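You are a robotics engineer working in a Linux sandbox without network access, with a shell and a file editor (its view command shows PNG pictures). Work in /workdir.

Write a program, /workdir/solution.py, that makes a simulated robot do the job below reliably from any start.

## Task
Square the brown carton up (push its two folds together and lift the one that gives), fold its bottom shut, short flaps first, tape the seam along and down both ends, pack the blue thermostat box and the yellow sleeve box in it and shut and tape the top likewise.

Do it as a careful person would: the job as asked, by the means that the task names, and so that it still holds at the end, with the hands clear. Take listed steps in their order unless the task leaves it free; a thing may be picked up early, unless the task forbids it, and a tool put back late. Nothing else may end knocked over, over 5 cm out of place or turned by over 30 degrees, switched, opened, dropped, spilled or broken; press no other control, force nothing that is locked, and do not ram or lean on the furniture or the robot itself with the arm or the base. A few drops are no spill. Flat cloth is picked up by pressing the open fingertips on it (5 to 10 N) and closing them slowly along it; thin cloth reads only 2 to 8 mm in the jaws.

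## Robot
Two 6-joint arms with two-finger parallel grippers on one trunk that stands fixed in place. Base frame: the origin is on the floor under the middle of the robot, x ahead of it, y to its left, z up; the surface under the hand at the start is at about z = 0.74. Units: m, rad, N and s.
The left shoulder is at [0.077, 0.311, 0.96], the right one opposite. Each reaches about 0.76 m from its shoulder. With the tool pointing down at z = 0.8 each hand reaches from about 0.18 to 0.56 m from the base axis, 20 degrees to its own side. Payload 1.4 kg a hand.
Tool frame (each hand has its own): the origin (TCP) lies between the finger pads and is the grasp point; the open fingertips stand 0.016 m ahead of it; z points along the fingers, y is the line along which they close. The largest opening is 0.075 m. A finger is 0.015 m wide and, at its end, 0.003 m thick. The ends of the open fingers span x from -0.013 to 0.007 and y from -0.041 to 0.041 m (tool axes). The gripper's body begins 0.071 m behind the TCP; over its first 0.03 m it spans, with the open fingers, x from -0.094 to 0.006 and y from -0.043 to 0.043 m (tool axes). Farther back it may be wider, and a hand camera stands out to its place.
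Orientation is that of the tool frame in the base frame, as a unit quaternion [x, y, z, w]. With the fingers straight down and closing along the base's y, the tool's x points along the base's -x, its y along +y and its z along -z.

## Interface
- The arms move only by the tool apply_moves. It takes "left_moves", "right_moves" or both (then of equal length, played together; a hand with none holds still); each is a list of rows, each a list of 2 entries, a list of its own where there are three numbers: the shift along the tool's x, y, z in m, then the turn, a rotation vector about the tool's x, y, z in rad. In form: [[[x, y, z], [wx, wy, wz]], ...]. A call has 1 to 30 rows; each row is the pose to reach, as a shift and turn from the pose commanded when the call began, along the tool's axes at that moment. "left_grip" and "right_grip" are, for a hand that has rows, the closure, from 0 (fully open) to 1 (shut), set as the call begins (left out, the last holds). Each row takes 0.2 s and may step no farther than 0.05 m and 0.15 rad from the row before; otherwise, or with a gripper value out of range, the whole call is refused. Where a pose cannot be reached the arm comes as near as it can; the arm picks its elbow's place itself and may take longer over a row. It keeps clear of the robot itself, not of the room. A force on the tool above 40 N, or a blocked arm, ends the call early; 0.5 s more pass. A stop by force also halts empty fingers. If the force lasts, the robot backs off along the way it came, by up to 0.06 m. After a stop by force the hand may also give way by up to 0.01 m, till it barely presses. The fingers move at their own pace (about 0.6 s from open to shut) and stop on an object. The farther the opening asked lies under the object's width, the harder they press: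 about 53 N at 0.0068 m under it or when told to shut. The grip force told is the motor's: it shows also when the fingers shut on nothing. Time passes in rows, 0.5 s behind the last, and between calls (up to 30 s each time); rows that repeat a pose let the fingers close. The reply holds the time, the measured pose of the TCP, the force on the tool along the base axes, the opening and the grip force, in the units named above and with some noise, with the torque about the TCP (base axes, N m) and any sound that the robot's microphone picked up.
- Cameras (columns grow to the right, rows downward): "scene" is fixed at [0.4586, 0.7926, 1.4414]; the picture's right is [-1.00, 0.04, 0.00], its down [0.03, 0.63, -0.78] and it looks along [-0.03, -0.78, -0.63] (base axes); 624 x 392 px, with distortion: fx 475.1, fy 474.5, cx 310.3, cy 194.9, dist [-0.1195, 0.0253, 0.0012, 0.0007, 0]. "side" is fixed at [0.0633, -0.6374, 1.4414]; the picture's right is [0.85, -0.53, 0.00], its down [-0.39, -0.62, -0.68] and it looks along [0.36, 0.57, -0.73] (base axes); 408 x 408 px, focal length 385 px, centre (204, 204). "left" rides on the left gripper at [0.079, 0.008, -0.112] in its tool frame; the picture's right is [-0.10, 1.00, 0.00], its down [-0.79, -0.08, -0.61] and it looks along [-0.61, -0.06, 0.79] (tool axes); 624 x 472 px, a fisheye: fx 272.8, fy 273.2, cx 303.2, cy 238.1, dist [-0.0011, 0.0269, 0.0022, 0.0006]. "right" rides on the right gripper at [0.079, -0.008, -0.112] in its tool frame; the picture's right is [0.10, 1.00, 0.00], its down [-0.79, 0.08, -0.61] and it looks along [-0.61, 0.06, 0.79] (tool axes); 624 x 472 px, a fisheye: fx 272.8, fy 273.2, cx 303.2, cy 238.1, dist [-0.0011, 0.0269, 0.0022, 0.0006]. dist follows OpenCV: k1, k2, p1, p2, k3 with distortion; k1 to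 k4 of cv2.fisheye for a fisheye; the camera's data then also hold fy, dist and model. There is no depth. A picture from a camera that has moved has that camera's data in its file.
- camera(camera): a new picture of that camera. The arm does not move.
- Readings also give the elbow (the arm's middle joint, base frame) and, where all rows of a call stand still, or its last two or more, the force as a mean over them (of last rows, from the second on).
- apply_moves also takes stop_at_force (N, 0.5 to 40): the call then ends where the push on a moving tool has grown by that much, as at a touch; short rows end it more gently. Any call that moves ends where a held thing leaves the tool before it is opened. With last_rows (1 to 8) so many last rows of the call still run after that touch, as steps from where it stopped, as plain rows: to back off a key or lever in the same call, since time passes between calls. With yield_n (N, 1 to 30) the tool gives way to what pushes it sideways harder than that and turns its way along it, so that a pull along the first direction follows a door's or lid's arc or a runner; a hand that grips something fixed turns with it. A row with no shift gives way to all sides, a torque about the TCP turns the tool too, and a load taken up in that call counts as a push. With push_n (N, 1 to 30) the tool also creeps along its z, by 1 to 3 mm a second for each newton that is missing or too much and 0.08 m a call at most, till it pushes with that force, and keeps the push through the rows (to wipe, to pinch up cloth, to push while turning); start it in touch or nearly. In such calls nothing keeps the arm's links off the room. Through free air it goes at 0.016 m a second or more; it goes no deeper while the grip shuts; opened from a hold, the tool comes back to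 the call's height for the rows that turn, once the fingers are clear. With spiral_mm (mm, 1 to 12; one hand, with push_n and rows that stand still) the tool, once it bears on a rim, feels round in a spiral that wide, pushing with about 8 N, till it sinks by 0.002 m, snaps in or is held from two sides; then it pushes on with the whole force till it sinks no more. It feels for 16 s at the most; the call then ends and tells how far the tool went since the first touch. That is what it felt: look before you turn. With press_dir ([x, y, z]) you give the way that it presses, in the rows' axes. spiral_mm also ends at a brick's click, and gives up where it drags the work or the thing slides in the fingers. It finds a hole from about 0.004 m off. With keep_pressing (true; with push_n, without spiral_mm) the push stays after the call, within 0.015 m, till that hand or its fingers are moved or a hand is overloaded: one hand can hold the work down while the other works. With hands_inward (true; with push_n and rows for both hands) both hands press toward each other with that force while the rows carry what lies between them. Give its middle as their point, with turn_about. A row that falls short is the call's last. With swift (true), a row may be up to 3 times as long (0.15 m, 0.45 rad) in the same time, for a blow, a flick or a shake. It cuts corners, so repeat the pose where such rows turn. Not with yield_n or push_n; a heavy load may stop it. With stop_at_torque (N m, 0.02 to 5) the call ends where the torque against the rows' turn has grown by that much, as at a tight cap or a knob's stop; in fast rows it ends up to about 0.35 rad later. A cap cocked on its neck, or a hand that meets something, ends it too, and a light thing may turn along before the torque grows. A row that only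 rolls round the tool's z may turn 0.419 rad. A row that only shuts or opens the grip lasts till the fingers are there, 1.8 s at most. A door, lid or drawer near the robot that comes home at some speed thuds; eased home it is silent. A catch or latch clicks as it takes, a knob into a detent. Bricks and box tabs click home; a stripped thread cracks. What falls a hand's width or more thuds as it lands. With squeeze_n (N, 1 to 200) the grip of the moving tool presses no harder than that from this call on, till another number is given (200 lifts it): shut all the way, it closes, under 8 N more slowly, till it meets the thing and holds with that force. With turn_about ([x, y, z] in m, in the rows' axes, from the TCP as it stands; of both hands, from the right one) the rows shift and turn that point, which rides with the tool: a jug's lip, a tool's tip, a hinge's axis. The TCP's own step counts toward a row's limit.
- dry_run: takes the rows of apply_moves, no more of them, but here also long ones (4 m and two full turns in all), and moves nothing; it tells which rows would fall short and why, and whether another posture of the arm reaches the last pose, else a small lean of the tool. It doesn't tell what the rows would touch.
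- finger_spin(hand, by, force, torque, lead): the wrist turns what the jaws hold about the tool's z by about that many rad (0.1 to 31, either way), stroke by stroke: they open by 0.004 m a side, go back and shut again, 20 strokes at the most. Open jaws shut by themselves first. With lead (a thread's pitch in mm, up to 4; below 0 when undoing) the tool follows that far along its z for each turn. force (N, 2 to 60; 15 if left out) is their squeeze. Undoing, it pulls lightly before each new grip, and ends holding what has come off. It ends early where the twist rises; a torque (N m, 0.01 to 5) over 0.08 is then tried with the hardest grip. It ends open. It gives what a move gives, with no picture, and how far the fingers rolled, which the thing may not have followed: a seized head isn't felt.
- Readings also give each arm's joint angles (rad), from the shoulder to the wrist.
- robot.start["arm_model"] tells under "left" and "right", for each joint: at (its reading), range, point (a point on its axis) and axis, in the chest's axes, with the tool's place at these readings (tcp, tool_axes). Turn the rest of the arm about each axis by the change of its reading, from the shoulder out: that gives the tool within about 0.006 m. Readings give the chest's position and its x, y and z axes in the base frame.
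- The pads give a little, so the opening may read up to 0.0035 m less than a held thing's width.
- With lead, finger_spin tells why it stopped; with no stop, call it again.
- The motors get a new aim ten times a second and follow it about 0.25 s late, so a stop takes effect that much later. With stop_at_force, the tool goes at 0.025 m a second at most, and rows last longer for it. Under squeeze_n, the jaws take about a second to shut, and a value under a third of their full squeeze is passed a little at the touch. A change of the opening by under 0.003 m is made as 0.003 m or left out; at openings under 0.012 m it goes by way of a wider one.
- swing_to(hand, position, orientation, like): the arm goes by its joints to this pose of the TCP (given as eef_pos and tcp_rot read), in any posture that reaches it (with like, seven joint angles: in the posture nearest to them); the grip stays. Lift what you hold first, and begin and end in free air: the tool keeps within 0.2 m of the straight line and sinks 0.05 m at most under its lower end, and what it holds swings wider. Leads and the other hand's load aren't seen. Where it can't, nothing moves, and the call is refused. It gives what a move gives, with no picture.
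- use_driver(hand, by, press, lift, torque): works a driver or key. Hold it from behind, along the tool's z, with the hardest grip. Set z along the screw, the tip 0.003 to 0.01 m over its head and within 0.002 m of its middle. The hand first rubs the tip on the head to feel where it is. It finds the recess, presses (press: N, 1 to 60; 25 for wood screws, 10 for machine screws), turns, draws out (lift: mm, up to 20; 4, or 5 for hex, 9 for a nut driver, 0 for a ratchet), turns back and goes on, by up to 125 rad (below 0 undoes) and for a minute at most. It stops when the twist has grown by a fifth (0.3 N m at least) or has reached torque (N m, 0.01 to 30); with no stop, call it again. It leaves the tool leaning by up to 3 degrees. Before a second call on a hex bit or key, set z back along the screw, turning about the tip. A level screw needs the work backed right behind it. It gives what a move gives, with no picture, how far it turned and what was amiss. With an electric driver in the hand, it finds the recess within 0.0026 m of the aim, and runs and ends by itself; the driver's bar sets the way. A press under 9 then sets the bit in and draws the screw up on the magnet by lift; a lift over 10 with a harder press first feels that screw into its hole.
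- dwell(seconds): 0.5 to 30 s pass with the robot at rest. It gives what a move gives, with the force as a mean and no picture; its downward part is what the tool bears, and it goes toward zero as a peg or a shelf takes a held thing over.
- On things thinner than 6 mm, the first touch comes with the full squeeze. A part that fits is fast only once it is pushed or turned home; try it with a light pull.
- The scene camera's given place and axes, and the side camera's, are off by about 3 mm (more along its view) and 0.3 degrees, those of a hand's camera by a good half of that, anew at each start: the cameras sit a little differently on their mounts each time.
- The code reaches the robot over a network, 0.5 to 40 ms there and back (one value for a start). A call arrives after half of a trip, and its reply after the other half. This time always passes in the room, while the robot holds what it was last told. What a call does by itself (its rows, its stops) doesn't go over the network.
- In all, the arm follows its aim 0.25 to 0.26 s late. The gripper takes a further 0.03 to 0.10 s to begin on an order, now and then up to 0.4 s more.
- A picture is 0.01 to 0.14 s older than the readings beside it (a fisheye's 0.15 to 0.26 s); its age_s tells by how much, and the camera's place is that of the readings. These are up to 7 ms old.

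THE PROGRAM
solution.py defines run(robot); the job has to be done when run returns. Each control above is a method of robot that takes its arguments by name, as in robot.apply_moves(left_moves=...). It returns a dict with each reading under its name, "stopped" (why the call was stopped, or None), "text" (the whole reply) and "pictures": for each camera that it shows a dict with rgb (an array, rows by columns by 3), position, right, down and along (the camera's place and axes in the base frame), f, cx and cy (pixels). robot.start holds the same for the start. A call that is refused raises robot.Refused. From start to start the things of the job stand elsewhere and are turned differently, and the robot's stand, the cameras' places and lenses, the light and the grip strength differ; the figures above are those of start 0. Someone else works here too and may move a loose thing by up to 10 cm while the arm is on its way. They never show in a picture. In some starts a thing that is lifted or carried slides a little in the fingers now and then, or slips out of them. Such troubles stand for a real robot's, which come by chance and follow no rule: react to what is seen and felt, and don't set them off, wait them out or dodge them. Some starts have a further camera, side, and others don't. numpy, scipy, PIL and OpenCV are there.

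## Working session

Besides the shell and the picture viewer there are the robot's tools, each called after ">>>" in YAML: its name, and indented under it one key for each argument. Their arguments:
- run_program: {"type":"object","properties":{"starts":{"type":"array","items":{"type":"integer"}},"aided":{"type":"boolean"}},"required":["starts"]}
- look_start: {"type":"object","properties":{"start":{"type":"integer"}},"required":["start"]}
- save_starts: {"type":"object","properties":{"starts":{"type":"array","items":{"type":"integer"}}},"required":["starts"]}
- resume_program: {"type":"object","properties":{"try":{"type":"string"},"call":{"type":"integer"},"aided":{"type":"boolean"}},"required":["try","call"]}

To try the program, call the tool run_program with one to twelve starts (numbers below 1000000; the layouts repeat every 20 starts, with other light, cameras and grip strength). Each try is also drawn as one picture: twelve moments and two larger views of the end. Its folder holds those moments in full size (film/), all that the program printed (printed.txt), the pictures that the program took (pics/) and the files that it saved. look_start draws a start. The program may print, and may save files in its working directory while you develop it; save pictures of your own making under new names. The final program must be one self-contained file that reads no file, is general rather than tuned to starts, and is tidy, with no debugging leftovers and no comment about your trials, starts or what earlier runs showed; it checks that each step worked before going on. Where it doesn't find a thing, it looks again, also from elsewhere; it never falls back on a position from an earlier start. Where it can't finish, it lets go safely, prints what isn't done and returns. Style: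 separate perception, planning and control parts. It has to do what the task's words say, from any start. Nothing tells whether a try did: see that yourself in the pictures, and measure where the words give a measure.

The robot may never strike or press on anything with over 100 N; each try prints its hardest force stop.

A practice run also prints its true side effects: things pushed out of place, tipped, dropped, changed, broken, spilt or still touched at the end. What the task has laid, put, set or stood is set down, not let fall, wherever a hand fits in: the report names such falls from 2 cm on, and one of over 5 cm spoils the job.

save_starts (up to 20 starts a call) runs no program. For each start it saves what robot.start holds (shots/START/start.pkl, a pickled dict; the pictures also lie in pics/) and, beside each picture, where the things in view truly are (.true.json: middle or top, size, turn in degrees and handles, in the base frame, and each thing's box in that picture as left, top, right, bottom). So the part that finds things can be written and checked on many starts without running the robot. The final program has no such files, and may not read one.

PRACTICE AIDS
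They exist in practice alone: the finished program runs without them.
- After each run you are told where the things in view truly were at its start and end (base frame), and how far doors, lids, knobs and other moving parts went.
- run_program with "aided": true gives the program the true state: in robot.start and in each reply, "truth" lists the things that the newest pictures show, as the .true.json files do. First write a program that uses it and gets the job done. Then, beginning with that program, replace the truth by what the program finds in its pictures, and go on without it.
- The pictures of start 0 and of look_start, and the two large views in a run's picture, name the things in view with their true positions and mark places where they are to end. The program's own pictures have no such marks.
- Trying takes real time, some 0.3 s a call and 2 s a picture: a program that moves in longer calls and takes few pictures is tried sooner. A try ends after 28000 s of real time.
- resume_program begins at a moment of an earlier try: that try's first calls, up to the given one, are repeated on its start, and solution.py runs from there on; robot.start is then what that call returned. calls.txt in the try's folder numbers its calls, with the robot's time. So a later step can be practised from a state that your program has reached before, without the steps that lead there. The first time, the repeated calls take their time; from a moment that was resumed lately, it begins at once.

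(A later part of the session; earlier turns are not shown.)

>>> run_program:
  starts: [5000,5001,5002,5003,5004,5005,5006,5007,5008,5009]

```text
start 5000: the program ran to its end; ended at 835 s after 416 calls; force stops 0; side effects: none; picture: runs/127_start5000/film.png
truly, at the start (base frame, m): brown carton middle [0.388, -0.127, 0.742], turned -91.0 degrees; blue thermostat box middle [0.464, 0.097, 0.76], turned -64.0 degrees; brown carton inside top [0.344, -0.127, 0.818], turned -91.0 degrees; yellow sleeve box middle [0.576, 0.274, 0.76], turned 14.0 degrees; brown carton left bottom flap middle [0.304, -0.096, 0.748], turned to 0.0 degrees (shut 90.0, open 0.0); brown carton front bottom flap middle [0.3, -0.126, 0.742], turned to 0.0 degrees (shut 90.0, open 0.0); brown carton left wall middle [0.389, -0.097, 0.748], turned to 2.0 degrees (shut 90.0, open 0.0); brown carton back bottom flap middle [0.298, -0.276, 0.751], turned to 0.0 degrees (shut 90.0, open 0.0); brown carton left top flap middle [0.474, -0.098, 0.748], turned to 0.0 degrees (shut 90.0, open 0.0); brown carton back wall middle [0.387, -0.277, 0.751], turned to 178.0 degrees (shut 90.0, open 0.0); brown carton front top flap middle [0.477, -0.128, 0.742], turned to 0.0 degrees (shut 90.0, open 0.0); brown carton right bottom flap middle [0.302, -0.306, 0.744], turned to -0.0 degrees (shut 90.0, open 0.0); brown carton right wall middle [0.387, -0.308, 0.744], turned to 2.0 degrees (shut 90.0, open 0.0); brown carton back top flap middle [0.476, -0.278, 0.751], turned to 0.0 degrees (shut 90.0, open 0.0); brown carton right top flap middle [0.471, -0.308, 0.744], turned to -0.0 degrees (shut 90.0, open 0.0)
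truly, at the end (base frame, m): brown carton middle [0.45, -0.06, 0.792], turned -53.0 degrees; red tape gun middle [0.5, -0.583, 0.769], turned 24.0 degrees; brown carton right top flap middle [0.429, -0.161, 0.839], turned to 90.0 degrees (shut 90.0, open 0.0); brown carton back wall middle [0.327, -0.152, 0.792], turned to 90.4 degrees (shut 90.0, open 0.0); brown carton back top flap middle [0.358, -0.13, 0.843], turned to 90.3 degrees (shut 90.0, open 0.0); brown carton right wall middle [0.452, -0.192, 0.792], turned to 89.6 degrees (shut 90.0, open 0.0); brown carton back bottom flap middle [0.358, -0.13, 0.742], turned to 90.0 degrees (shut 90.0, open 0.0); brown carton front top flap middle [0.419, -0.083, 0.843], turned to 90.3 degrees (shut 90.0, open 0.0)
truly, parts that move: brown carton left bottom flap turns from 90 (shut) to 0 (open) degrees: 0 at the start, -1 to 102.1 on the way, 89.7 at the end; brown carton front bottom flap turns from 90 (shut) to 0 (open) degrees: 0 at the start, -1.5 to 90.3 on the way, 90 at the end; brown carton left wall turns from 90 (shut) to 0 (open) degrees: 2 at the start, 2 to 132 on the way, 89.6 at the end; brown carton back bottom flap turns from 90 (shut) to 0 (open) degrees: 0 at the start, -23.6 to 90.3 on the way, 90 at the end; brown carton left top flap turns from 90 (shut) to 0 (open) degrees: 0 at the start, -0.5 to 98.3 on the way, 90 at the end; brown carton back wall turns from 90 (shut) to 0 (open) degrees: 178 at the start, 48 to 178 on the way, 90.4 at the end; brown carton front top flap turns from 90 (shut) to 0 (open) degrees: 0 at the start, -21.8 to 90.3 on the way, 90.3 at the end; brown carton right bottom flap turns from 90 (shut) to 0 (open) degrees: -0 at the start, -0.4 to 100.2 on the way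, 89.7 at the end

start 5001: the program ran to its end; ended at 798 s after 410 calls; force stops 0; side effects: none; picture: runs/127_start5001/film.png
truly, at the start (base frame, m): brown carton middle [0.388, -0.181, 0.742], turned -112.0 degrees; blue thermostat box middle [0.28, 0.009, 0.76], turned 9.0 degrees; brown carton inside top [0.347, -0.165, 0.818], turned -112.0 degrees; yellow sleeve box middle [0.542, 0.053, 0.76], turned -23.0 degrees; brown carton back wall middle [0.333, -0.32, 0.751], turned to 178.0 degrees (shut 90.0, open 0.0); brown carton back bottom flap middle [0.25, -0.288, 0.751], turned to 0.0 degrees (shut 90.0, open 0.0); brown carton back top flap middle [0.415, -0.353, 0.751], turned to 0.0 degrees (shut 90.0, open 0.0); brown carton left wall middle [0.399, -0.153, 0.748], turned to 2.0 degrees (shut 90.0, open 0.0); brown carton front bottom flap middle [0.306, -0.148, 0.742], turned to 0.0 degrees (shut 90.0, open 0.0); brown carton front top flap middle [0.471, -0.214, 0.742], turned to 0.0 degrees (shut 90.0, open 0.0); brown carton left bottom flap middle [0.32, -0.122, 0.748], turned to 0.0 degrees (shut 90.0, open 0.0); brown carton left top flap middle [0.478, -0.184, 0.748], turned to 0.0 degrees (shut 90.0, open 0.0); leaflet middle [0.713, -0.307, 0.873], turned -95.0 degrees; red tape gun middle [0.436, -0.62, 0.769], turned -1.0 degrees
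truly, at the end (base frame, m): brown carton middle [0.45, -0.056, 0.792], turned -56.0 degrees; red tape gun middle [0.431, -0.621, 0.769], turned -1.0 degrees; brown carton right top flap middle [0.425, -0.156, 0.839], turned to 90.0 degrees (shut 90.0, open 0.0); brown carton back wall middle [0.323, -0.143, 0.792], turned to 90.4 degrees (shut 90.0, open 0.0); brown carton back top flap middle [0.355, -0.121, 0.843], turned to 90.3 degrees (shut 90.0, open 0.0); brown carton right wall middle [0.446, -0.188, 0.792], turned to 89.6 degrees (shut 90.0, open 0.0); brown carton back bottom flap middle [0.355, -0.121, 0.742], turned to 90.0 degrees (shut 90.0, open 0.0); brown carton front top flap middle [0.418, -0.077, 0.843], turned to 90.3 degrees (shut 90.0, open 0.0)
truly, parts that move: brown carton back wall turns from 90 (shut) to 0 (open) degrees: 178 at the start, 48.2 to 178 on the way, 90.4 at the end; brown carton back bottom flap turns from 90 (shut) to 0 (open) degrees: 0 at the start, -22.1 to 90.3 on the way, 90 at the end; brown carton back top flap turns from 90 (shut) to 0 (open) degrees: 0 at the start, 0 to 90.3 on the way, 90.3 at the end; brown carton left wall turns from 90 (shut) to 0 (open) degrees: 2 at the start, 2 to 131.8 on the way, 89.6 at the end; brown carton front bottom flap turns from 90 (shut) to 0 (open) degrees: 0 at the start, -1.5 to 90.3 on the way, 90 at the end; brown carton front top flap turns from 90 (shut) to 0 (open) degrees: 0 at the start, -21.9 to 90.3 on the way, 90.3 at the end; brown carton left bottom flap turns from 90 (shut) to 0 (open) degrees: 0 at the start, 0 to 99.9 on the way, 89.7 at the end; brown carton left top flap turns from 90 (shut) to 0 (open) degrees: 0 at the start, 0 to 98 on the way, 90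 at the end

start 5002: the program ran to its end; ended at 806 s after 399 calls; force stops 0; side effects: none; picture: runs/127_start5002/film.png
truly, at the start (base frame, m): brown carton middle [0.476, -0.274, 0.742], turned -94.0 degrees; blue thermostat box middle [0.399, -0.067, 0.76], turned 34.0 degrees; brown carton inside top [0.432, -0.271, 0.818], turned -94.0 degrees; yellow sleeve box middle [0.58, 0.017, 0.76], turned 80.0 degrees; brown carton left bottom flap middle [0.393, -0.239, 0.748], turned to 0.0 degrees (shut 90.0, open 0.0); brown carton front bottom flap middle [0.387, -0.268, 0.742], turned to 0.0 degrees (shut 90.0, open 0.0); brown carton back bottom flap middle [0.378, -0.418, 0.751], turned to 0.0 degrees (shut 90.0, open 0.0); brown carton left wall middle [0.478, -0.244, 0.748], turned to 2.0 degrees (shut 90.0, open 0.0); brown carton right bottom flap middle [0.38, -0.448, 0.744], turned to -0.0 degrees (shut 90.0, open 0.0); brown carton back wall middle [0.466, -0.424, 0.751], turned to 178.0 degrees (shut 90.0, open 0.0); brown carton right wall middle [0.465, -0.454, 0.744], turned to 2.0 degrees (shut 90.0, open 0.0); brown carton left top flap middle [0.563, -0.249, 0.748], turned to 0.0 degrees (shut 90.0, open 0.0); brown carton front top flap middle [0.565, -0.28, 0.742], turned to 0.0 degrees (shut 90.0, open 0.0); brown carton back top flap middle [0.555, -0.429, 0.751], turned to 0.0 degrees (shut 90.0, open 0.0)
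truly, at the end (base frame, m): brown carton middle [0.445, -0.056, 0.792], turned -52.0 degrees; brown carton back wall middle [0.324, -0.151, 0.792], turned to 90.5 degrees (shut 90.0, open 0.0); brown carton right top flap middle [0.426, -0.158, 0.839], turned to 90.0 degrees (shut 90.0, open 0.0); brown carton back top flap middle [0.354, -0.128, 0.843], turned to 90.3 degrees (shut 90.0, open 0.0); brown carton right wall middle [0.45, -0.188, 0.792], turned to 89.5 degrees (shut 90.0, open 0.0); red tape gun middle [0.486, -0.681, 0.769], turned 14.0 degrees; brown carton back bottom flap middle [0.354, -0.128, 0.742], turned to 90.0 degrees (shut 90.0, open 0.0); brown carton front top flap middle [0.415, -0.079, 0.843], turned to 90.3 degrees (shut 90.0, open 0.0)
truly, parts that move: brown carton left bottom flap turns from 90 (shut) to 0 (open) degrees: 0 at the start, 0 to 102.7 on the way, 89.7 at the end; brown carton front bottom flap turns from 90 (shut) to 0 (open) degrees: 0 at the start, -1.5 to 90.2 on the way, 90 at the end; brown carton back bottom flap turns from 90 (shut) to 0 (open) degrees: 0 at the start, -21.9 to 90.3 on the way, 90 at the end; brown carton left wall turns from 90 (shut) to 0 (open) degrees: 2 at the start, 2 to 131.9 on the way, 89.5 at the end; brown carton right bottom flap turns from 90 (shut) to 0 (open) degrees: -0 at the start, -0 to 97.8 on the way, 89.7 at the end; brown carton back wall turns from 90 (shut) to 0 (open) degrees: 178 at the start, 48.1 to 178 on the way, 90.5 at the end; brown carton right wall turns from 90 (shut) to 0 (open) degrees: 2 at the start, 2 to 131.9 on the way, 89.5 at the end; brown carton left top flap turns from 90 (shut) to 0 (open) degrees: 0 at the start, 0 to 98.1 on the way, 90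 at the end

start 5003: the program ran to its end; ended at 798 s after 406 calls; force stops 0; side effects: none; picture: runs/127_start5003/film.png
truly, at the start (base frame, m): brown carton middle [0.402, -0.27, 0.742], turned -87.0 degrees; blue thermostat box middle [0.558, -0.058, 0.76], turned -14.0 degrees; brown carton inside top [0.358, -0.273, 0.818], turned -87.0 degrees; yellow sleeve box middle [0.393, -0.032, 0.76], turned 112.0 degrees; brown carton back bottom flap middle [0.322, -0.425, 0.751], turned to 0.0 degrees (shut 90.0, open 0.0); brown carton front bottom flap middle [0.314, -0.275, 0.742], turned to 0.0 degrees (shut 90.0, open 0.0); brown carton left bottom flap middle [0.316, -0.245, 0.748], turned to 0.0 degrees (shut 90.0, open 0.0); brown carton right bottom flap middle [0.328, -0.455, 0.744], turned to -0.0 degrees (shut 90.0, open 0.0); brown carton back wall middle [0.411, -0.42, 0.751], turned to 178.0 degrees (shut 90.0, open 0.0); brown carton left wall middle [0.401, -0.24, 0.748], turned to 2.0 degrees (shut 90.0, open 0.0); brown carton right wall middle [0.413, -0.45, 0.744], turned to 2.0 degrees (shut 90.0, open 0.0); brown carton back top flap middle [0.5, -0.415, 0.751], turned to 0.0 degrees (shut 90.0, open 0.0); brown carton front top flap middle [0.491, -0.265, 0.742], turned to 0.0 degrees (shut 90.0, open 0.0); brown carton left top flap middle [0.486, -0.235, 0.748], turned to 0.0 degrees (shut 90.0, open 0.0)
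truly, at the end (base frame, m): brown carton middle [0.451, -0.058, 0.792], turned -54.0 degrees; brown carton right top flap middle [0.429, -0.159, 0.839], turned to 90.0 degrees (shut 90.0, open 0.0); brown carton back wall middle [0.327, -0.149, 0.792], turned to 90.4 degrees (shut 90.0, open 0.0); brown carton back top flap middle [0.358, -0.127, 0.843], turned to 90.3 degrees (shut 90.0, open 0.0); brown carton right wall middle [0.451, -0.19, 0.792], turned to 89.6 degrees (shut 90.0, open 0.0); red tape gun middle [0.499, -0.715, 0.769], turned 0.0 degrees; brown carton back bottom flap middle [0.358, -0.127, 0.742], turned to 90.0 degrees (shut 90.0, open 0.0); brown carton front top flap middle [0.42, -0.081, 0.843], turned to 90.3 degrees (shut 90.0, open 0.0)
truly, parts that move: brown carton back bottom flap turns from 90 (shut) to 0 (open) degrees: 0 at the start, -23.6 to 90.3 on the way, 90 at the end; brown carton front bottom flap turns from 90 (shut) to 0 (open) degrees: 0 at the start, -1.5 to 90.3 on the way, 90 at the end; brown carton left bottom flap turns from 90 (shut) to 0 (open) degrees: 0 at the start, 0 to 102.2 on the way, 89.7 at the end; brown carton right bottom flap turns from 90 (shut) to 0 (open) degrees: -0 at the start, -0 to 96.9 on the way, 89.7 at the end; brown carton back wall turns from 90 (shut) to 0 (open) degrees: 178 at the start, 48.4 to 178 on the way, 90.4 at the end; brown carton left wall turns from 90 (shut) to 0 (open) degrees: 2 at the start, 2 to 131.6 on the way, 89.6 at the end; brown carton right wall turns from 90 (shut) to 0 (open) degrees: 2 at the start, 2 to 131.6 on the way, 89.6 at the end; brown carton back top flap turns from 90 (shut) to 0 (open) degrees: 0 at the start, 0 to 90.3 on the way, 90.3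 at the end

start 5004: the program ran to its end; ended at 800 s after 414 calls; force stops 0; side effects: none; picture: runs/127_start5004/film.png
truly, at the start (base frame, m): brown carton middle [0.314, -0.172, 0.742], turned -84.0 degrees; blue thermostat box middle [0.305, 0.028, 0.76], turned -161.0 degrees; brown carton inside top [0.27, -0.177, 0.818], turned -84.0 degrees; yellow sleeve box middle [0.371, 0.174, 0.76], turned 172.0 degrees; brown carton left wall middle [0.311, -0.142, 0.748], turned to 2.0 degrees (shut 90.0, open 0.0); brown carton back wall middle [0.33, -0.321, 0.751], turned to 178.0 degrees (shut 90.0, open 0.0); brown carton front top flap middle [0.403, -0.163, 0.742], turned to 0.0 degrees (shut 90.0, open 0.0); brown carton left top flap middle [0.396, -0.133, 0.748], turned to 0.0 degrees (shut 90.0, open 0.0); brown carton left bottom flap middle [0.227, -0.151, 0.748], turned to 0.0 degrees (shut 90.0, open 0.0); brown carton front bottom flap middle [0.226, -0.181, 0.742], turned to 0.0 degrees (shut 90.0, open 0.0); brown carton back top flap middle [0.418, -0.312, 0.751], turned to 0.0 degrees (shut 90.0, open 0.0); brown carton back bottom flap middle [0.241, -0.33, 0.751], turned to 0.0 degrees (shut 90.0, open 0.0); brown carton right wall middle [0.333, -0.351, 0.744], turned to 2.0 degrees (shut 90.0, open 0.0); brown carton right top flap middle [0.417, -0.342, 0.744], turned to -0.0 degrees (shut 90.0, open 0.0); brown carton right bottom flap middle [0.248, -0.36, 0.744], turned to -0.0 degrees (shut 90.0, open 0.0); leaflet middle [0.586, -0.114, 0.873], turned -89.0 degrees
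truly, at the end (base frame, m): brown carton middle [0.417, -0.097, 0.792], turned -55.0 degrees; red tape gun middle [0.368, -0.588, 0.769], turned -11.0 degrees; brown carton right top flap middle [0.393, -0.198, 0.839], turned to 90.0 degrees (shut 90.0, open 0.0); brown carton back top flap middle [0.323, -0.164, 0.843], turned to 90.3 degrees (shut 90.0, open 0.0); brown carton right wall middle [0.415, -0.229, 0.792], turned to 89.6 degrees (shut 90.0, open 0.0); brown carton back wall middle [0.291, -0.186, 0.792], turned to 90.4 degrees (shut 90.0, open 0.0); brown carton front top flap middle [0.386, -0.119, 0.843], turned to 90.3 degrees (shut 90.0, open 0.0); brown carton left top flap middle [0.315, -0.085, 0.839], turned to 90.0 degrees (shut 90.0, open 0.0)
truly, parts that move: brown carton left wall turns from 90 (shut) to 0 (open) degrees: 2 at the start, 2 to 132 on the way, 89.6 at the end; brown carton back wall turns from 90 (shut) to 0 (open) degrees: 178 at the start, 48 to 178 on the way, 90.4 at the end; brown carton front top flap turns from 90 (shut) to 0 (open) degrees: 0 at the start, -15.4 to 90.3 on the way, 90.3 at the end; brown carton left top flap turns from 90 (shut) to 0 (open) degrees: 0 at the start, -0.1 to 97.9 on the way, 90 at the end; brown carton left bottom flap turns from 90 (shut) to 0 (open) degrees: 0 at the start, 0 to 100.4 on the way, 89.7 at the end; brown carton front bottom flap turns from 90 (shut) to 0 (open) degrees: 0 at the start, -1.5 to 90.3 on the way, 90 at the end; brown carton back top flap turns from 90 (shut) to 0 (open) degrees: 0 at the start, 0 to 90.3 on the way, 90.3 at the end; brown carton back bottom flap turns from 90 (shut) to 0 (open) degrees: 0 at the start, -44.9 to 90.3 on the way, 90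 at the end

start 5005: the program ran to its end; ended at 794 s after 395 calls; force stops 0; side effects: none; picture: runs/127_start5005/film.png
truly, at the start (base frame, m): brown carton middle [0.305, -0.254, 0.742], turned -86.0 degrees; blue thermostat box middle [0.45, -0.064, 0.76], turned 109.0 degrees; brown carton inside top [0.261, -0.257, 0.818], turned -86.0 degrees; yellow sleeve box middle [0.444, 0.124, 0.76], turned 3.0 degrees; brown carton back wall middle [0.316, -0.403, 0.751], turned to 178.0 degrees (shut 90.0, open 0.0); brown carton right wall middle [0.318, -0.433, 0.744], turned to 2.0 degrees (shut 90.0, open 0.0); brown carton back bottom flap middle [0.228, -0.41, 0.751], turned to 0.0 degrees (shut 90.0, open 0.0); brown carton back top flap middle [0.405, -0.397, 0.751], turned to 0.0 degrees (shut 90.0, open 0.0); brown carton right bottom flap middle [0.234, -0.439, 0.744], turned to -0.0 degrees (shut 90.0, open 0.0); brown carton left wall middle [0.303, -0.224, 0.748], turned to 2.0 degrees (shut 90.0, open 0.0); brown carton front bottom flap middle [0.217, -0.26, 0.742], turned to 0.0 degrees (shut 90.0, open 0.0); brown carton front top flap middle [0.394, -0.247, 0.742], turned to 0.0 degrees (shut 90.0, open 0.0); brown carton left bottom flap middle [0.218, -0.23, 0.748], turned to 0.0 degrees (shut 90.0, open 0.0); brown carton left top flap middle [0.388, -0.217, 0.748], turned to 0.0 degrees (shut 90.0, open 0.0); red tape gun middle [0.374, -0.629, 0.769], turned 21.0 degrees; leaflet middle [0.653, -0.277, 0.873], turned -96.0 degrees
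truly, at the end (base frame, m): brown carton middle [0.448, -0.055, 0.792], turned -55.0 degrees; red tape gun middle [0.372, -0.632, 0.769], turned 21.0 degrees; brown carton right top flap middle [0.425, -0.156, 0.839], turned to 90.0 degrees (shut 90.0, open 0.0); brown carton back wall middle [0.323, -0.145, 0.792], turned to 90.5 degrees (shut 90.0, open 0.0); brown carton back top flap middle [0.354, -0.123, 0.843], turned to 90.3 degrees (shut 90.0, open 0.0); brown carton right wall middle [0.447, -0.187, 0.792], turned to 89.5 degrees (shut 90.0, open 0.0); brown carton back bottom flap middle [0.354, -0.123, 0.742], turned to 90.0 degrees (shut 90.0, open 0.0); brown carton front top flap middle [0.416, -0.077, 0.843], turned to 90.3 degrees (shut 90.0, open 0.0)
truly, parts that move: brown carton back wall turns from 90 (shut) to 0 (open) degrees: 178 at the start, 49.3 to 178 on the way, 90.5 at the end; brown carton right wall turns from 90 (shut) to 0 (open) degrees: 2 at the start, 2 to 130.7 on the way, 89.5 at the end; brown carton back bottom flap turns from 90 (shut) to 0 (open) degrees: 0 at the start, -22.6 to 90.3 on the way, 90 at the end; brown carton back top flap turns from 90 (shut) to 0 (open) degrees: 0 at the start, -0.5 to 90.3 on the way, 90.3 at the end; brown carton right bottom flap turns from 90 (shut) to 0 (open) degrees: -0 at the start, -0 to 98.1 on the way, 89.7 at the end; brown carton left wall turns from 90 (shut) to 0 (open) degrees: 2 at the start, 2 to 130.7 on the way, 89.5 at the end; brown carton front bottom flap turns from 90 (shut) to 0 (open) degrees: 0 at the start, -1 to 90.3 on the way, 90 at the end; brown carton front top flap turns from 90 (shut) to 0 (open) degrees: 0 at the start, -21.9 to 90.3 on the way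, 90.3 at the end

start 5006: the program ran to its end; ended at 809 s after 412 calls; force stops 0; side effects: none; picture: runs/127_start5006/film.png
truly, at the start (base frame, m): brown carton middle [0.445, -0.155, 0.742], turned -90.0 degrees; blue thermostat box middle [0.519, 0.013, 0.76], turned -16.0 degrees; brown carton inside top [0.4, -0.155, 0.818], turned -90.0 degrees; yellow sleeve box middle [0.487, 0.176, 0.76], turned 1.0 degrees; brown carton left bottom flap middle [0.36, -0.125, 0.748], turned to 0.0 degrees (shut 90.0, open 0.0); brown carton front bottom flap middle [0.356, -0.155, 0.742], turned to 0.0 degrees (shut 90.0, open 0.0); brown carton back bottom flap middle [0.356, -0.305, 0.751], turned to 0.0 degrees (shut 90.0, open 0.0); brown carton left wall middle [0.445, -0.125, 0.748], turned to 2.0 degrees (shut 90.0, open 0.0); brown carton right bottom flap middle [0.36, -0.335, 0.744], turned to -0.0 degrees (shut 90.0, open 0.0); brown carton back wall middle [0.445, -0.305, 0.751], turned to 178.0 degrees (shut 90.0, open 0.0); brown carton right wall middle [0.445, -0.335, 0.744], turned to 2.0 degrees (shut 90.0, open 0.0); brown carton left top flap middle [0.53, -0.125, 0.748], turned to 0.0 degrees (shut 90.0, open 0.0); brown carton front top flap middle [0.534, -0.155, 0.742], turned to 0.0 degrees (shut 90.0, open 0.0); brown carton back top flap middle [0.534, -0.305, 0.751], turned to 0.0 degrees (shut 90.0, open 0.0); brown carton right top flap middle [0.53, -0.335, 0.744], turned to -0.0 degrees (shut 90.0, open 0.0)
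truly, at the end (base frame, m): brown carton middle [0.452, -0.057, 0.792], turned -54.0 degrees; red tape gun middle [0.482, -0.593, 0.769], turned 10.0 degrees; brown carton right top flap middle [0.429, -0.158, 0.839], turned to 90.0 degrees (shut 90.0, open 0.0); brown carton back wall middle [0.327, -0.148, 0.792], turned to 90.4 degrees (shut 90.0, open 0.0); brown carton back top flap middle [0.358, -0.125, 0.843], turned to 90.3 degrees (shut 90.0, open 0.0); brown carton right wall middle [0.452, -0.189, 0.792], turned to 89.6 degrees (shut 90.0, open 0.0); brown carton back bottom flap middle [0.358, -0.125, 0.742], turned to 90.0 degrees (shut 90.0, open 0.0); brown carton front top flap middle [0.421, -0.08, 0.843], turned to 90.3 degrees (shut 90.0, open 0.0)
truly, parts that move: brown carton left bottom flap turns from 90 (shut) to 0 (open) degrees: 0 at the start, 0 to 102.4 on the way, 89.7 at the end; brown carton front bottom flap turns from 90 (shut) to 0 (open) degrees: 0 at the start, -0.9 to 90.3 on the way, 90 at the end; brown carton back bottom flap turns from 90 (shut) to 0 (open) degrees: 0 at the start, -23.5 to 90.3 on the way, 90 at the end; brown carton left wall turns from 90 (shut) to 0 (open) degrees: 2 at the start, 2 to 131.6 on the way, 89.6 at the end; brown carton right bottom flap turns from 90 (shut) to 0 (open) degrees: -0 at the start, -0 to 97.6 on the way, 89.7 at the end; brown carton back wall turns from 90 (shut) to 0 (open) degrees: 178 at the start, 48.4 to 178 on the way, 90.4 at the end; brown carton right wall turns from 90 (shut) to 0 (open) degrees: 2 at the start, 2 to 131.6 on the way, 89.6 at the end; brown carton left top flap turns from 90 (shut) to 0 (open) degrees: 0 at the start, 0 to 98.1 on the way, 90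 at the end

start 5007: the program ran to its end; ended at 831 s after 421 calls; force stops 0; side effects: none; picture: runs/127_start5007/film.png
truly, at the start (base frame, m): brown carton middle [0.381, -0.248, 0.742], turned -60.0 degrees; blue thermostat box middle [0.63, -0.067, 0.76], turned -34.0 degrees; brown carton inside top [0.342, -0.271, 0.818], turned -60.0 degrees; yellow sleeve box middle [0.441, -0.027, 0.76], turned 6.0 degrees; brown carton back bottom flap middle [0.379, -0.423, 0.751], turned to 0.0 degrees (shut 90.0, open 0.0); brown carton back wall middle [0.456, -0.378, 0.751], turned to 178.0 degrees (shut 90.0, open 0.0); brown carton front bottom flap middle [0.304, -0.293, 0.742], turned to 0.0 degrees (shut 90.0, open 0.0); brown carton left bottom flap middle [0.292, -0.265, 0.748], turned to 0.0 degrees (shut 90.0, open 0.0); brown carton left wall middle [0.365, -0.222, 0.748], turned to 2.0 degrees (shut 90.0, open 0.0); brown carton back top flap middle [0.533, -0.334, 0.751], turned to 0.0 degrees (shut 90.0, open 0.0); brown carton front top flap middle [0.457, -0.204, 0.742], turned to 0.0 degrees (shut 90.0, open 0.0); brown carton left top flap middle [0.439, -0.18, 0.748], turned to 0.0 degrees (shut 90.0, open 0.0); red tape gun middle [0.529, -0.684, 0.769], turned 30.0 degrees
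truly, at the end (base frame, m): brown carton middle [0.449, -0.061, 0.792], turned -57.0 degrees; brown carton right top flap middle [0.423, -0.161, 0.839], turned to 90.0 degrees (shut 90.0, open 0.0); brown carton back wall middle [0.321, -0.146, 0.792], turned to 90.4 degrees (shut 90.0, open 0.0); brown carton right wall middle [0.444, -0.193, 0.792], turned to 89.6 degrees (shut 90.0, open 0.0); brown carton back top flap middle [0.353, -0.125, 0.843], turned to 90.3 degrees (shut 90.0, open 0.0); red tape gun middle [0.512, -0.668, 0.769], turned 20.0 degrees; brown carton back bottom flap middle [0.353, -0.125, 0.742], turned to 90.0 degrees (shut 90.0, open 0.0); brown carton front top flap middle [0.417, -0.082, 0.843], turned to 90.3 degrees (shut 90.0, open 0.0)
truly, parts that move: brown carton back bottom flap turns from 90 (shut) to 0 (open) degrees: 0 at the start, -24.3 to 90.3 on the way, 90 at the end; brown carton back wall turns from 90 (shut) to 0 (open) degrees: 178 at the start, 47.2 to 178 on the way, 90.4 at the end; brown carton front bottom flap turns from 90 (shut) to 0 (open) degrees: 0 at the start, -1.5 to 90.3 on the way, 90 at the end; brown carton left bottom flap turns from 90 (shut) to 0 (open) degrees: 0 at the start, 0 to 102.8 on the way, 89.7 at the end; brown carton left wall turns from 90 (shut) to 0 (open) degrees: 2 at the start, 2 to 132.8 on the way, 89.6 at the end; brown carton back top flap turns from 90 (shut) to 0 (open) degrees: 0 at the start, 0 to 90.3 on the way, 90.3 at the end; brown carton front top flap turns from 90 (shut) to 0 (open) degrees: 0 at the start, -24.6 to 90.3 on the way, 90.3 at the end; brown carton left top flap turns from 90 (shut) to 0 (open) degrees: 0 at the start, 0 to 98.1 on the way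, 90 at the end

start 5008: the program ran to its end; ended at 887 s after 464 calls; force stops 0; side effects: none; picture: runs/127_start5008/film.png
truly, at the start (base frame, m): brown carton middle [0.483, -0.261, 0.742], turned -85.0 degrees; blue thermostat box middle [0.458, -0.029, 0.76], turned -123.0 degrees; brown carton inside top [0.438, -0.265, 0.818], turned -85.0 degrees; yellow sleeve box middle [0.642, -0.093, 0.76], turned -179.0 degrees; brown carton front bottom flap middle [0.394, -0.268, 0.742], turned to 0.0 degrees (shut 90.0, open 0.0); brown carton left bottom flap middle [0.396, -0.238, 0.748], turned to 0.0 degrees (shut 90.0, open 0.0); brown carton back bottom flap middle [0.406, -0.418, 0.751], turned to 0.0 degrees (shut 90.0, open 0.0); brown carton left wall middle [0.48, -0.231, 0.748], turned to 2.0 degrees (shut 90.0, open 0.0); brown carton back wall middle [0.495, -0.411, 0.751], turned to 178.0 degrees (shut 90.0, open 0.0); brown carton left top flap middle [0.565, -0.225, 0.748], turned to 0.0 degrees (shut 90.0, open 0.0); brown carton front top flap middle [0.571, -0.254, 0.742], turned to 0.0 degrees (shut 90.0, open 0.0); brown carton back top flap middle [0.583, -0.404, 0.751], turned to 0.0 degrees (shut 90.0, open 0.0)
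truly, at the end (base frame, m): brown carton middle [0.45, -0.062, 0.792], turned -57.0 degrees; brown carton right top flap middle [0.423, -0.162, 0.839], turned to 90.0 degrees (shut 90.0, open 0.0); brown carton right wall middle [0.444, -0.194, 0.792], turned to 89.6 degrees (shut 90.0, open 0.0); brown carton back wall middle [0.322, -0.146, 0.792], turned to 90.4 degrees (shut 90.0, open 0.0); brown carton back top flap middle [0.354, -0.126, 0.843], turned to 90.3 degrees (shut 90.0, open 0.0); red tape gun middle [0.53, -0.648, 0.769], turned -10.0 degrees; brown carton back bottom flap middle [0.354, -0.126, 0.742], turned to 90.0 degrees (shut 90.0, open 0.0); brown carton front top flap middle [0.418, -0.083, 0.843], turned to 90.3 degrees (shut 90.0, open 0.0)
truly, parts that move: brown carton front bottom flap turns from 90 (shut) to 0 (open) degrees: 0 at the start, 0 to 90.3 on the way, 90 at the end; brown carton left bottom flap turns from 90 (shut) to 0 (open) degrees: 0 at the start, 0 to 104.7 on the way, 89.7 at the end; brown carton back bottom flap turns from 90 (shut) to 0 (open) degrees: 0 at the start, -24.2 to 90.3 on the way, 90 at the end; brown carton left wall turns from 90 (shut) to 0 (open) degrees: 2 at the start, 2 to 133.8 on the way, 89.6 at the end; brown carton back wall turns from 90 (shut) to 0 (open) degrees: 178 at the start, 46.2 to 178 on the way, 90.4 at the end; brown carton left top flap turns from 90 (shut) to 0 (open) degrees: 0 at the start, 0 to 98.5 on the way, 90 at the end; brown carton front top flap turns from 90 (shut) to 0 (open) degrees: 0 at the start, -24.1 to 90.3 on the way, 90.3 at the end; brown carton back top flap turns from 90 (shut) to 0 (open) degrees: 0 at the start, 0 to 90.3 on the way, 90.3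 at the end

start 5009: the program ran to its end; ended at 799 s after 407 calls; force stops 0; side effects: none; picture: runs/127_start5009/film.png
truly, at the start (base frame, m): blue thermostat box middle [0.429, 0.009, 0.76], turned -180.0 degrees; brown carton inside top [0.4, -0.155, 0.818], turned -90.0 degrees; yellow sleeve box middle [0.477, 0.167, 0.76], turned 83.0 degrees; brown carton front bottom flap middle [0.356, -0.155, 0.742], turned to 0.0 degrees (shut 90.0, open 0.0); brown carton left bottom flap middle [0.36, -0.125, 0.748], turned to 0.0 degrees (shut 90.0, open 0.0); brown carton back bottom flap middle [0.356, -0.305, 0.751], turned to 0.0 degrees (shut 90.0, open 0.0); brown carton left wall middle [0.445, -0.125, 0.748], turned to 2.0 degrees (shut 90.0, open 0.0); brown carton back wall middle [0.445, -0.305, 0.751], turned to 178.0 degrees (shut 90.0, open 0.0); brown carton right wall middle [0.445, -0.335, 0.744], turned to 2.0 degrees (shut 90.0, open 0.0); brown carton left top flap middle [0.53, -0.125, 0.748], turned to 0.0 degrees (shut 90.0, open 0.0); brown carton front top flap middle [0.534, -0.155, 0.742], turned to 0.0 degrees (shut 90.0, open 0.0); brown carton back top flap middle [0.534, -0.305, 0.751], turned to 0.0 degrees (shut 90.0, open 0.0)
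truly, at the end (base frame, m): brown carton middle [0.452, -0.079, 0.792], turned -57.0 degrees; red tape gun middle [0.485, -0.594, 0.769], turned 10.0 degrees; brown carton right top flap middle [0.426, -0.179, 0.839], turned to 90.0 degrees (shut 90.0, open 0.0); brown carton back top flap middle [0.356, -0.143, 0.843], turned to 90.3 degrees (shut 90.0, open 0.0); brown carton back wall middle [0.324, -0.164, 0.792], turned to 90.4 degrees (shut 90.0, open 0.0); brown carton right wall middle [0.447, -0.211, 0.792], turned to 89.6 degrees (shut 90.0, open 0.0); brown carton back bottom flap middle [0.356, -0.143, 0.742], turned to 90.0 degrees (shut 90.0, open 0.0); brown carton front top flap middle [0.421, -0.1, 0.843], turned to 90.3 degrees (shut 90.0, open 0.0); brown carton left top flap middle [0.351, -0.064, 0.839], turned to 90.0 degrees (shut 90.0, open 0.0)
truly, parts that move: brown carton front bottom flap turns from 90 (shut) to 0 (open) degrees: 0 at the start, -0.9 to 90.3 on the way, 90 at the end; brown carton left bottom flap turns from 90 (shut) to 0 (open) degrees: 0 at the start, 0 to 103.7 on the way, 89.7 at the end; brown carton back bottom flap turns from 90 (shut) to 0 (open) degrees: 0 at the start, -22.9 to 90.3 on the way, 90 at the end; brown carton left wall turns from 90 (shut) to 0 (open) degrees: 2 at the start, 2 to 132.9 on the way, 89.6 at the end; brown carton back wall turns from 90 (shut) to 0 (open) degrees: 178 at the start, 47.1 to 178 on the way, 90.4 at the end; brown carton right wall turns from 90 (shut) to 0 (open) degrees: 2 at the start, 2 to 132.9 on the way, 89.6 at the end; brown carton left top flap turns from 90 (shut) to 0 (open) degrees: 0 at the start, 0 to 98.1 on the way, 90 at the end; brown carton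 front top flap turns from 90 (shut) to 0 (open) degrees: 0 at the start, -22.3 to 90.3 on the way, 90.3 at the end
```

```bash
cd /workdir && cmp solution.py final_127.py && echo same; for d in runs/127_start*; do echo "== $d: $(wc -c < $d/printed.txt)"; cat $d/printed.txt | head -5; done; cat dev/tp dev/ins dev/ends | head -80
```

```text
same
== runs/127_start5000: 0
== runs/127_start5001: 0
== runs/127_start5002: 0
== runs/127_start5003: 0
== runs/127_start5004: 0
== runs/127_start5005: 0
== runs/127_start5006: 0
== runs/127_start5007: 0
== runs/127_start5008: 0
== runs/127_start5009: 0
#!/usr/bin/env python3
# tp RUNDIR... -> v/a.png : the pictures of the tape checks, one row per try
import sys, glob, os, cv2, numpy as np
rows = []
def crop(f, w=230, h=190, scene=False):
    im = cv2.imread(f); b, g, r = np.log(np.moveaxis(cv2.GaussianBlur(im, (0, 0), 1).astype(float), -1, 0) + 4)
    warm = r - b; warm -= np.median(warm); green = g - (r + b) / 2; green -= np.median(green)
    m = ((warm > .27) & (np.abs(green - .045) < .14)).astype(np.uint8)
    if scene: m[:60] = 0; m[:, :150] = 0; m[:, 480:] = 0
    m = cv2.morphologyEx(m, cv2.MORPH_OPEN, np.ones((9, 9)))
    n, lab, st, cen = cv2.connectedComponentsWithStats(m)
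    if n < 2: return cv2.resize(im, (w, h))
    k = 1 + np.argmax(st[1:, 4] / (1 + (np.linalg.norm(cen[1:] - [im.shape[1] / 2, im.shape[0] * .38], axis=1) / 90) ** 2)); x, y, W, H = st[k, :4]
    s = max(W / w, H / h) * 1.15
    return cv2.warpAffine(im, np.array([[1 / s, 0, w / 2 - (x + W / 2) / s], [0, 1 / s, h / 2 - (y + H / 2) / s]]), (w, h), flags=cv2.INTER_CUBIC)
for d in sys.argv[1:]:
    d = d if os.path.isdir(d) else '/workdir/runs/' + d
    P = sorted((int(os.path.basename(f).split('_')[0]), os.path.basename(f).split('_')[1][:-4], f) for f in glob.glob(d + '/pics/*.png'))
    hits = [(a, b, c) for a, b, c in zip(P, P[1:], P[2:]) if (a[1], b[1], c[1]) == ('left', 'right', 'scene') and 1 < b[0] - a[0] < 6 and c[0] == b[0] + 1 and a[0] > 120]
    print(d, [h[0][0] for h in hits])
    groups = []
    for h in hits:
        if not groups or h[0][0] - groups[-1][0][0] > 14: groups.append(h)
    if len(groups) > 2: k = int(np.argmax(np.diff([g[0][0] for g in groups]))); groups = [groups[k], groups[-1]]
    ims = [crop(p[2], scene=p[1] == 'scene') for h in groups for p in h]
    ims += [np.zeros((190, 230, 3), np.uint8)] * (6 - len(ims))
    row = np.hstack(ims); cv2.putText(row, d.split('start')[-1], (3, 16), 0, .55, (0, 0, 255), 2); rows.append(row)
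cv2.imwrite('/workdir/v/a.png', np.vstack(rows))
#!/usr/bin/env python3
# ins RUNDIR... -> v/a.png : the left hand's looks into the carton after each box was set down
import sys, glob, os, json, cv2, numpy as np
ims = []
for d in sys.argv[1:]:
    P = sorted((int(os.path.basename(f).split('_')[0]), os.path.basename(f).split('_')[1][:-4], f) for f in glob.glob(d + '/pics/*.png'))
    hits = [c for a, b, c in zip(P, P[1:], P[2:]) if (a[1], b[1], c[1]) == ('right', 'left', 'left') and b[0] == a[0] + 1 and a[0] > 200]
    print(d, [h[0] for h in hits])
    for h in ([None, None] + hits)[-2:]:
        im = cv2.resize(cv2.imread(h[2])[90:400, 110:500], (260, 207), interpolation=cv2.INTER_AREA) if h else np.zeros((207, 260, 3), np.uint8)
        cv2.putText(im, d.split('start')[-1], (3, 16), 0, .55, (0, 0, 255), 2); ims.append(im)
ims += [ims[0] * 0] * (-len(ims) % 6)
cv2.imwrite('/workdir/v/a.png', np.vstack([np.hstack(ims[i:i + 6]) for i in range(0, len(ims), 6)]))
#!/usr/bin/env python3
# ends RUNDIR... -> v/a.png : last film frame of each try
import sys, glob, cv2, numpy as np
ims = []
for d in sys.argv[1:]:
    im = cv2.imread(sorted(glob.glob(d + '/film/*.png'))[-1]); im = cv2.resize(im, (400, int(400 * im.shape[0] / im.shape[1])), interpolation=cv2.INTER_AREA)
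    im = cv2.resize(im, (400, 260)); cv2.putText(im, d.split('start')[-1], (3, 16), 0, .55, (0, 0, 255), 2); ims.append(im)
ims += [ims[0] * 0] * (-len(ims) % 4)
cv2.imwrite('/workdir/v/a.png', np.vstack([np.hstack(ims[i:i + 4]) for i in range(0, len(ims), 4)]))
```

```bash
cd /workdir && dev/tp runs/127_start500[0-4] && cp v/a.png v/t1.png && dev/tp runs/127_start500[5-9] && cp v/a.png v/t2.png && dev/ins runs/127_start* && cp v/a.png v/ins.png && dev/ends runs/127_start* && cp v/a.png v/ends.png
```

```text
runs/127_start5000 [286, 439]
runs/127_start5001 [262, 418]
runs/127_start5002 [271, 424]
runs/127_start5003 [263, 416]
runs/127_start5004 [263, 269, 418, 425]
runs/127_start5005 [266, 419]
runs/127_start5006 [262, 415, 421]
runs/127_start5007 [279, 432]
runs/127_start5008 [277, 472]
runs/127_start5009 [261, 414]
runs/127_start5000 [332, 348]
runs/127_start5001 [311, 327]
runs/127_start5002 [317, 333]
runs/127_start5003 [309, 325]
runs/127_start5004 [314, 330]
runs/127_start5005 [312, 328]
runs/127_start5006 [308, 324]
runs/127_start5007 [325, 341]
runs/127_start5008 [323, 382]
runs/127_start5009 [307, 323]
```

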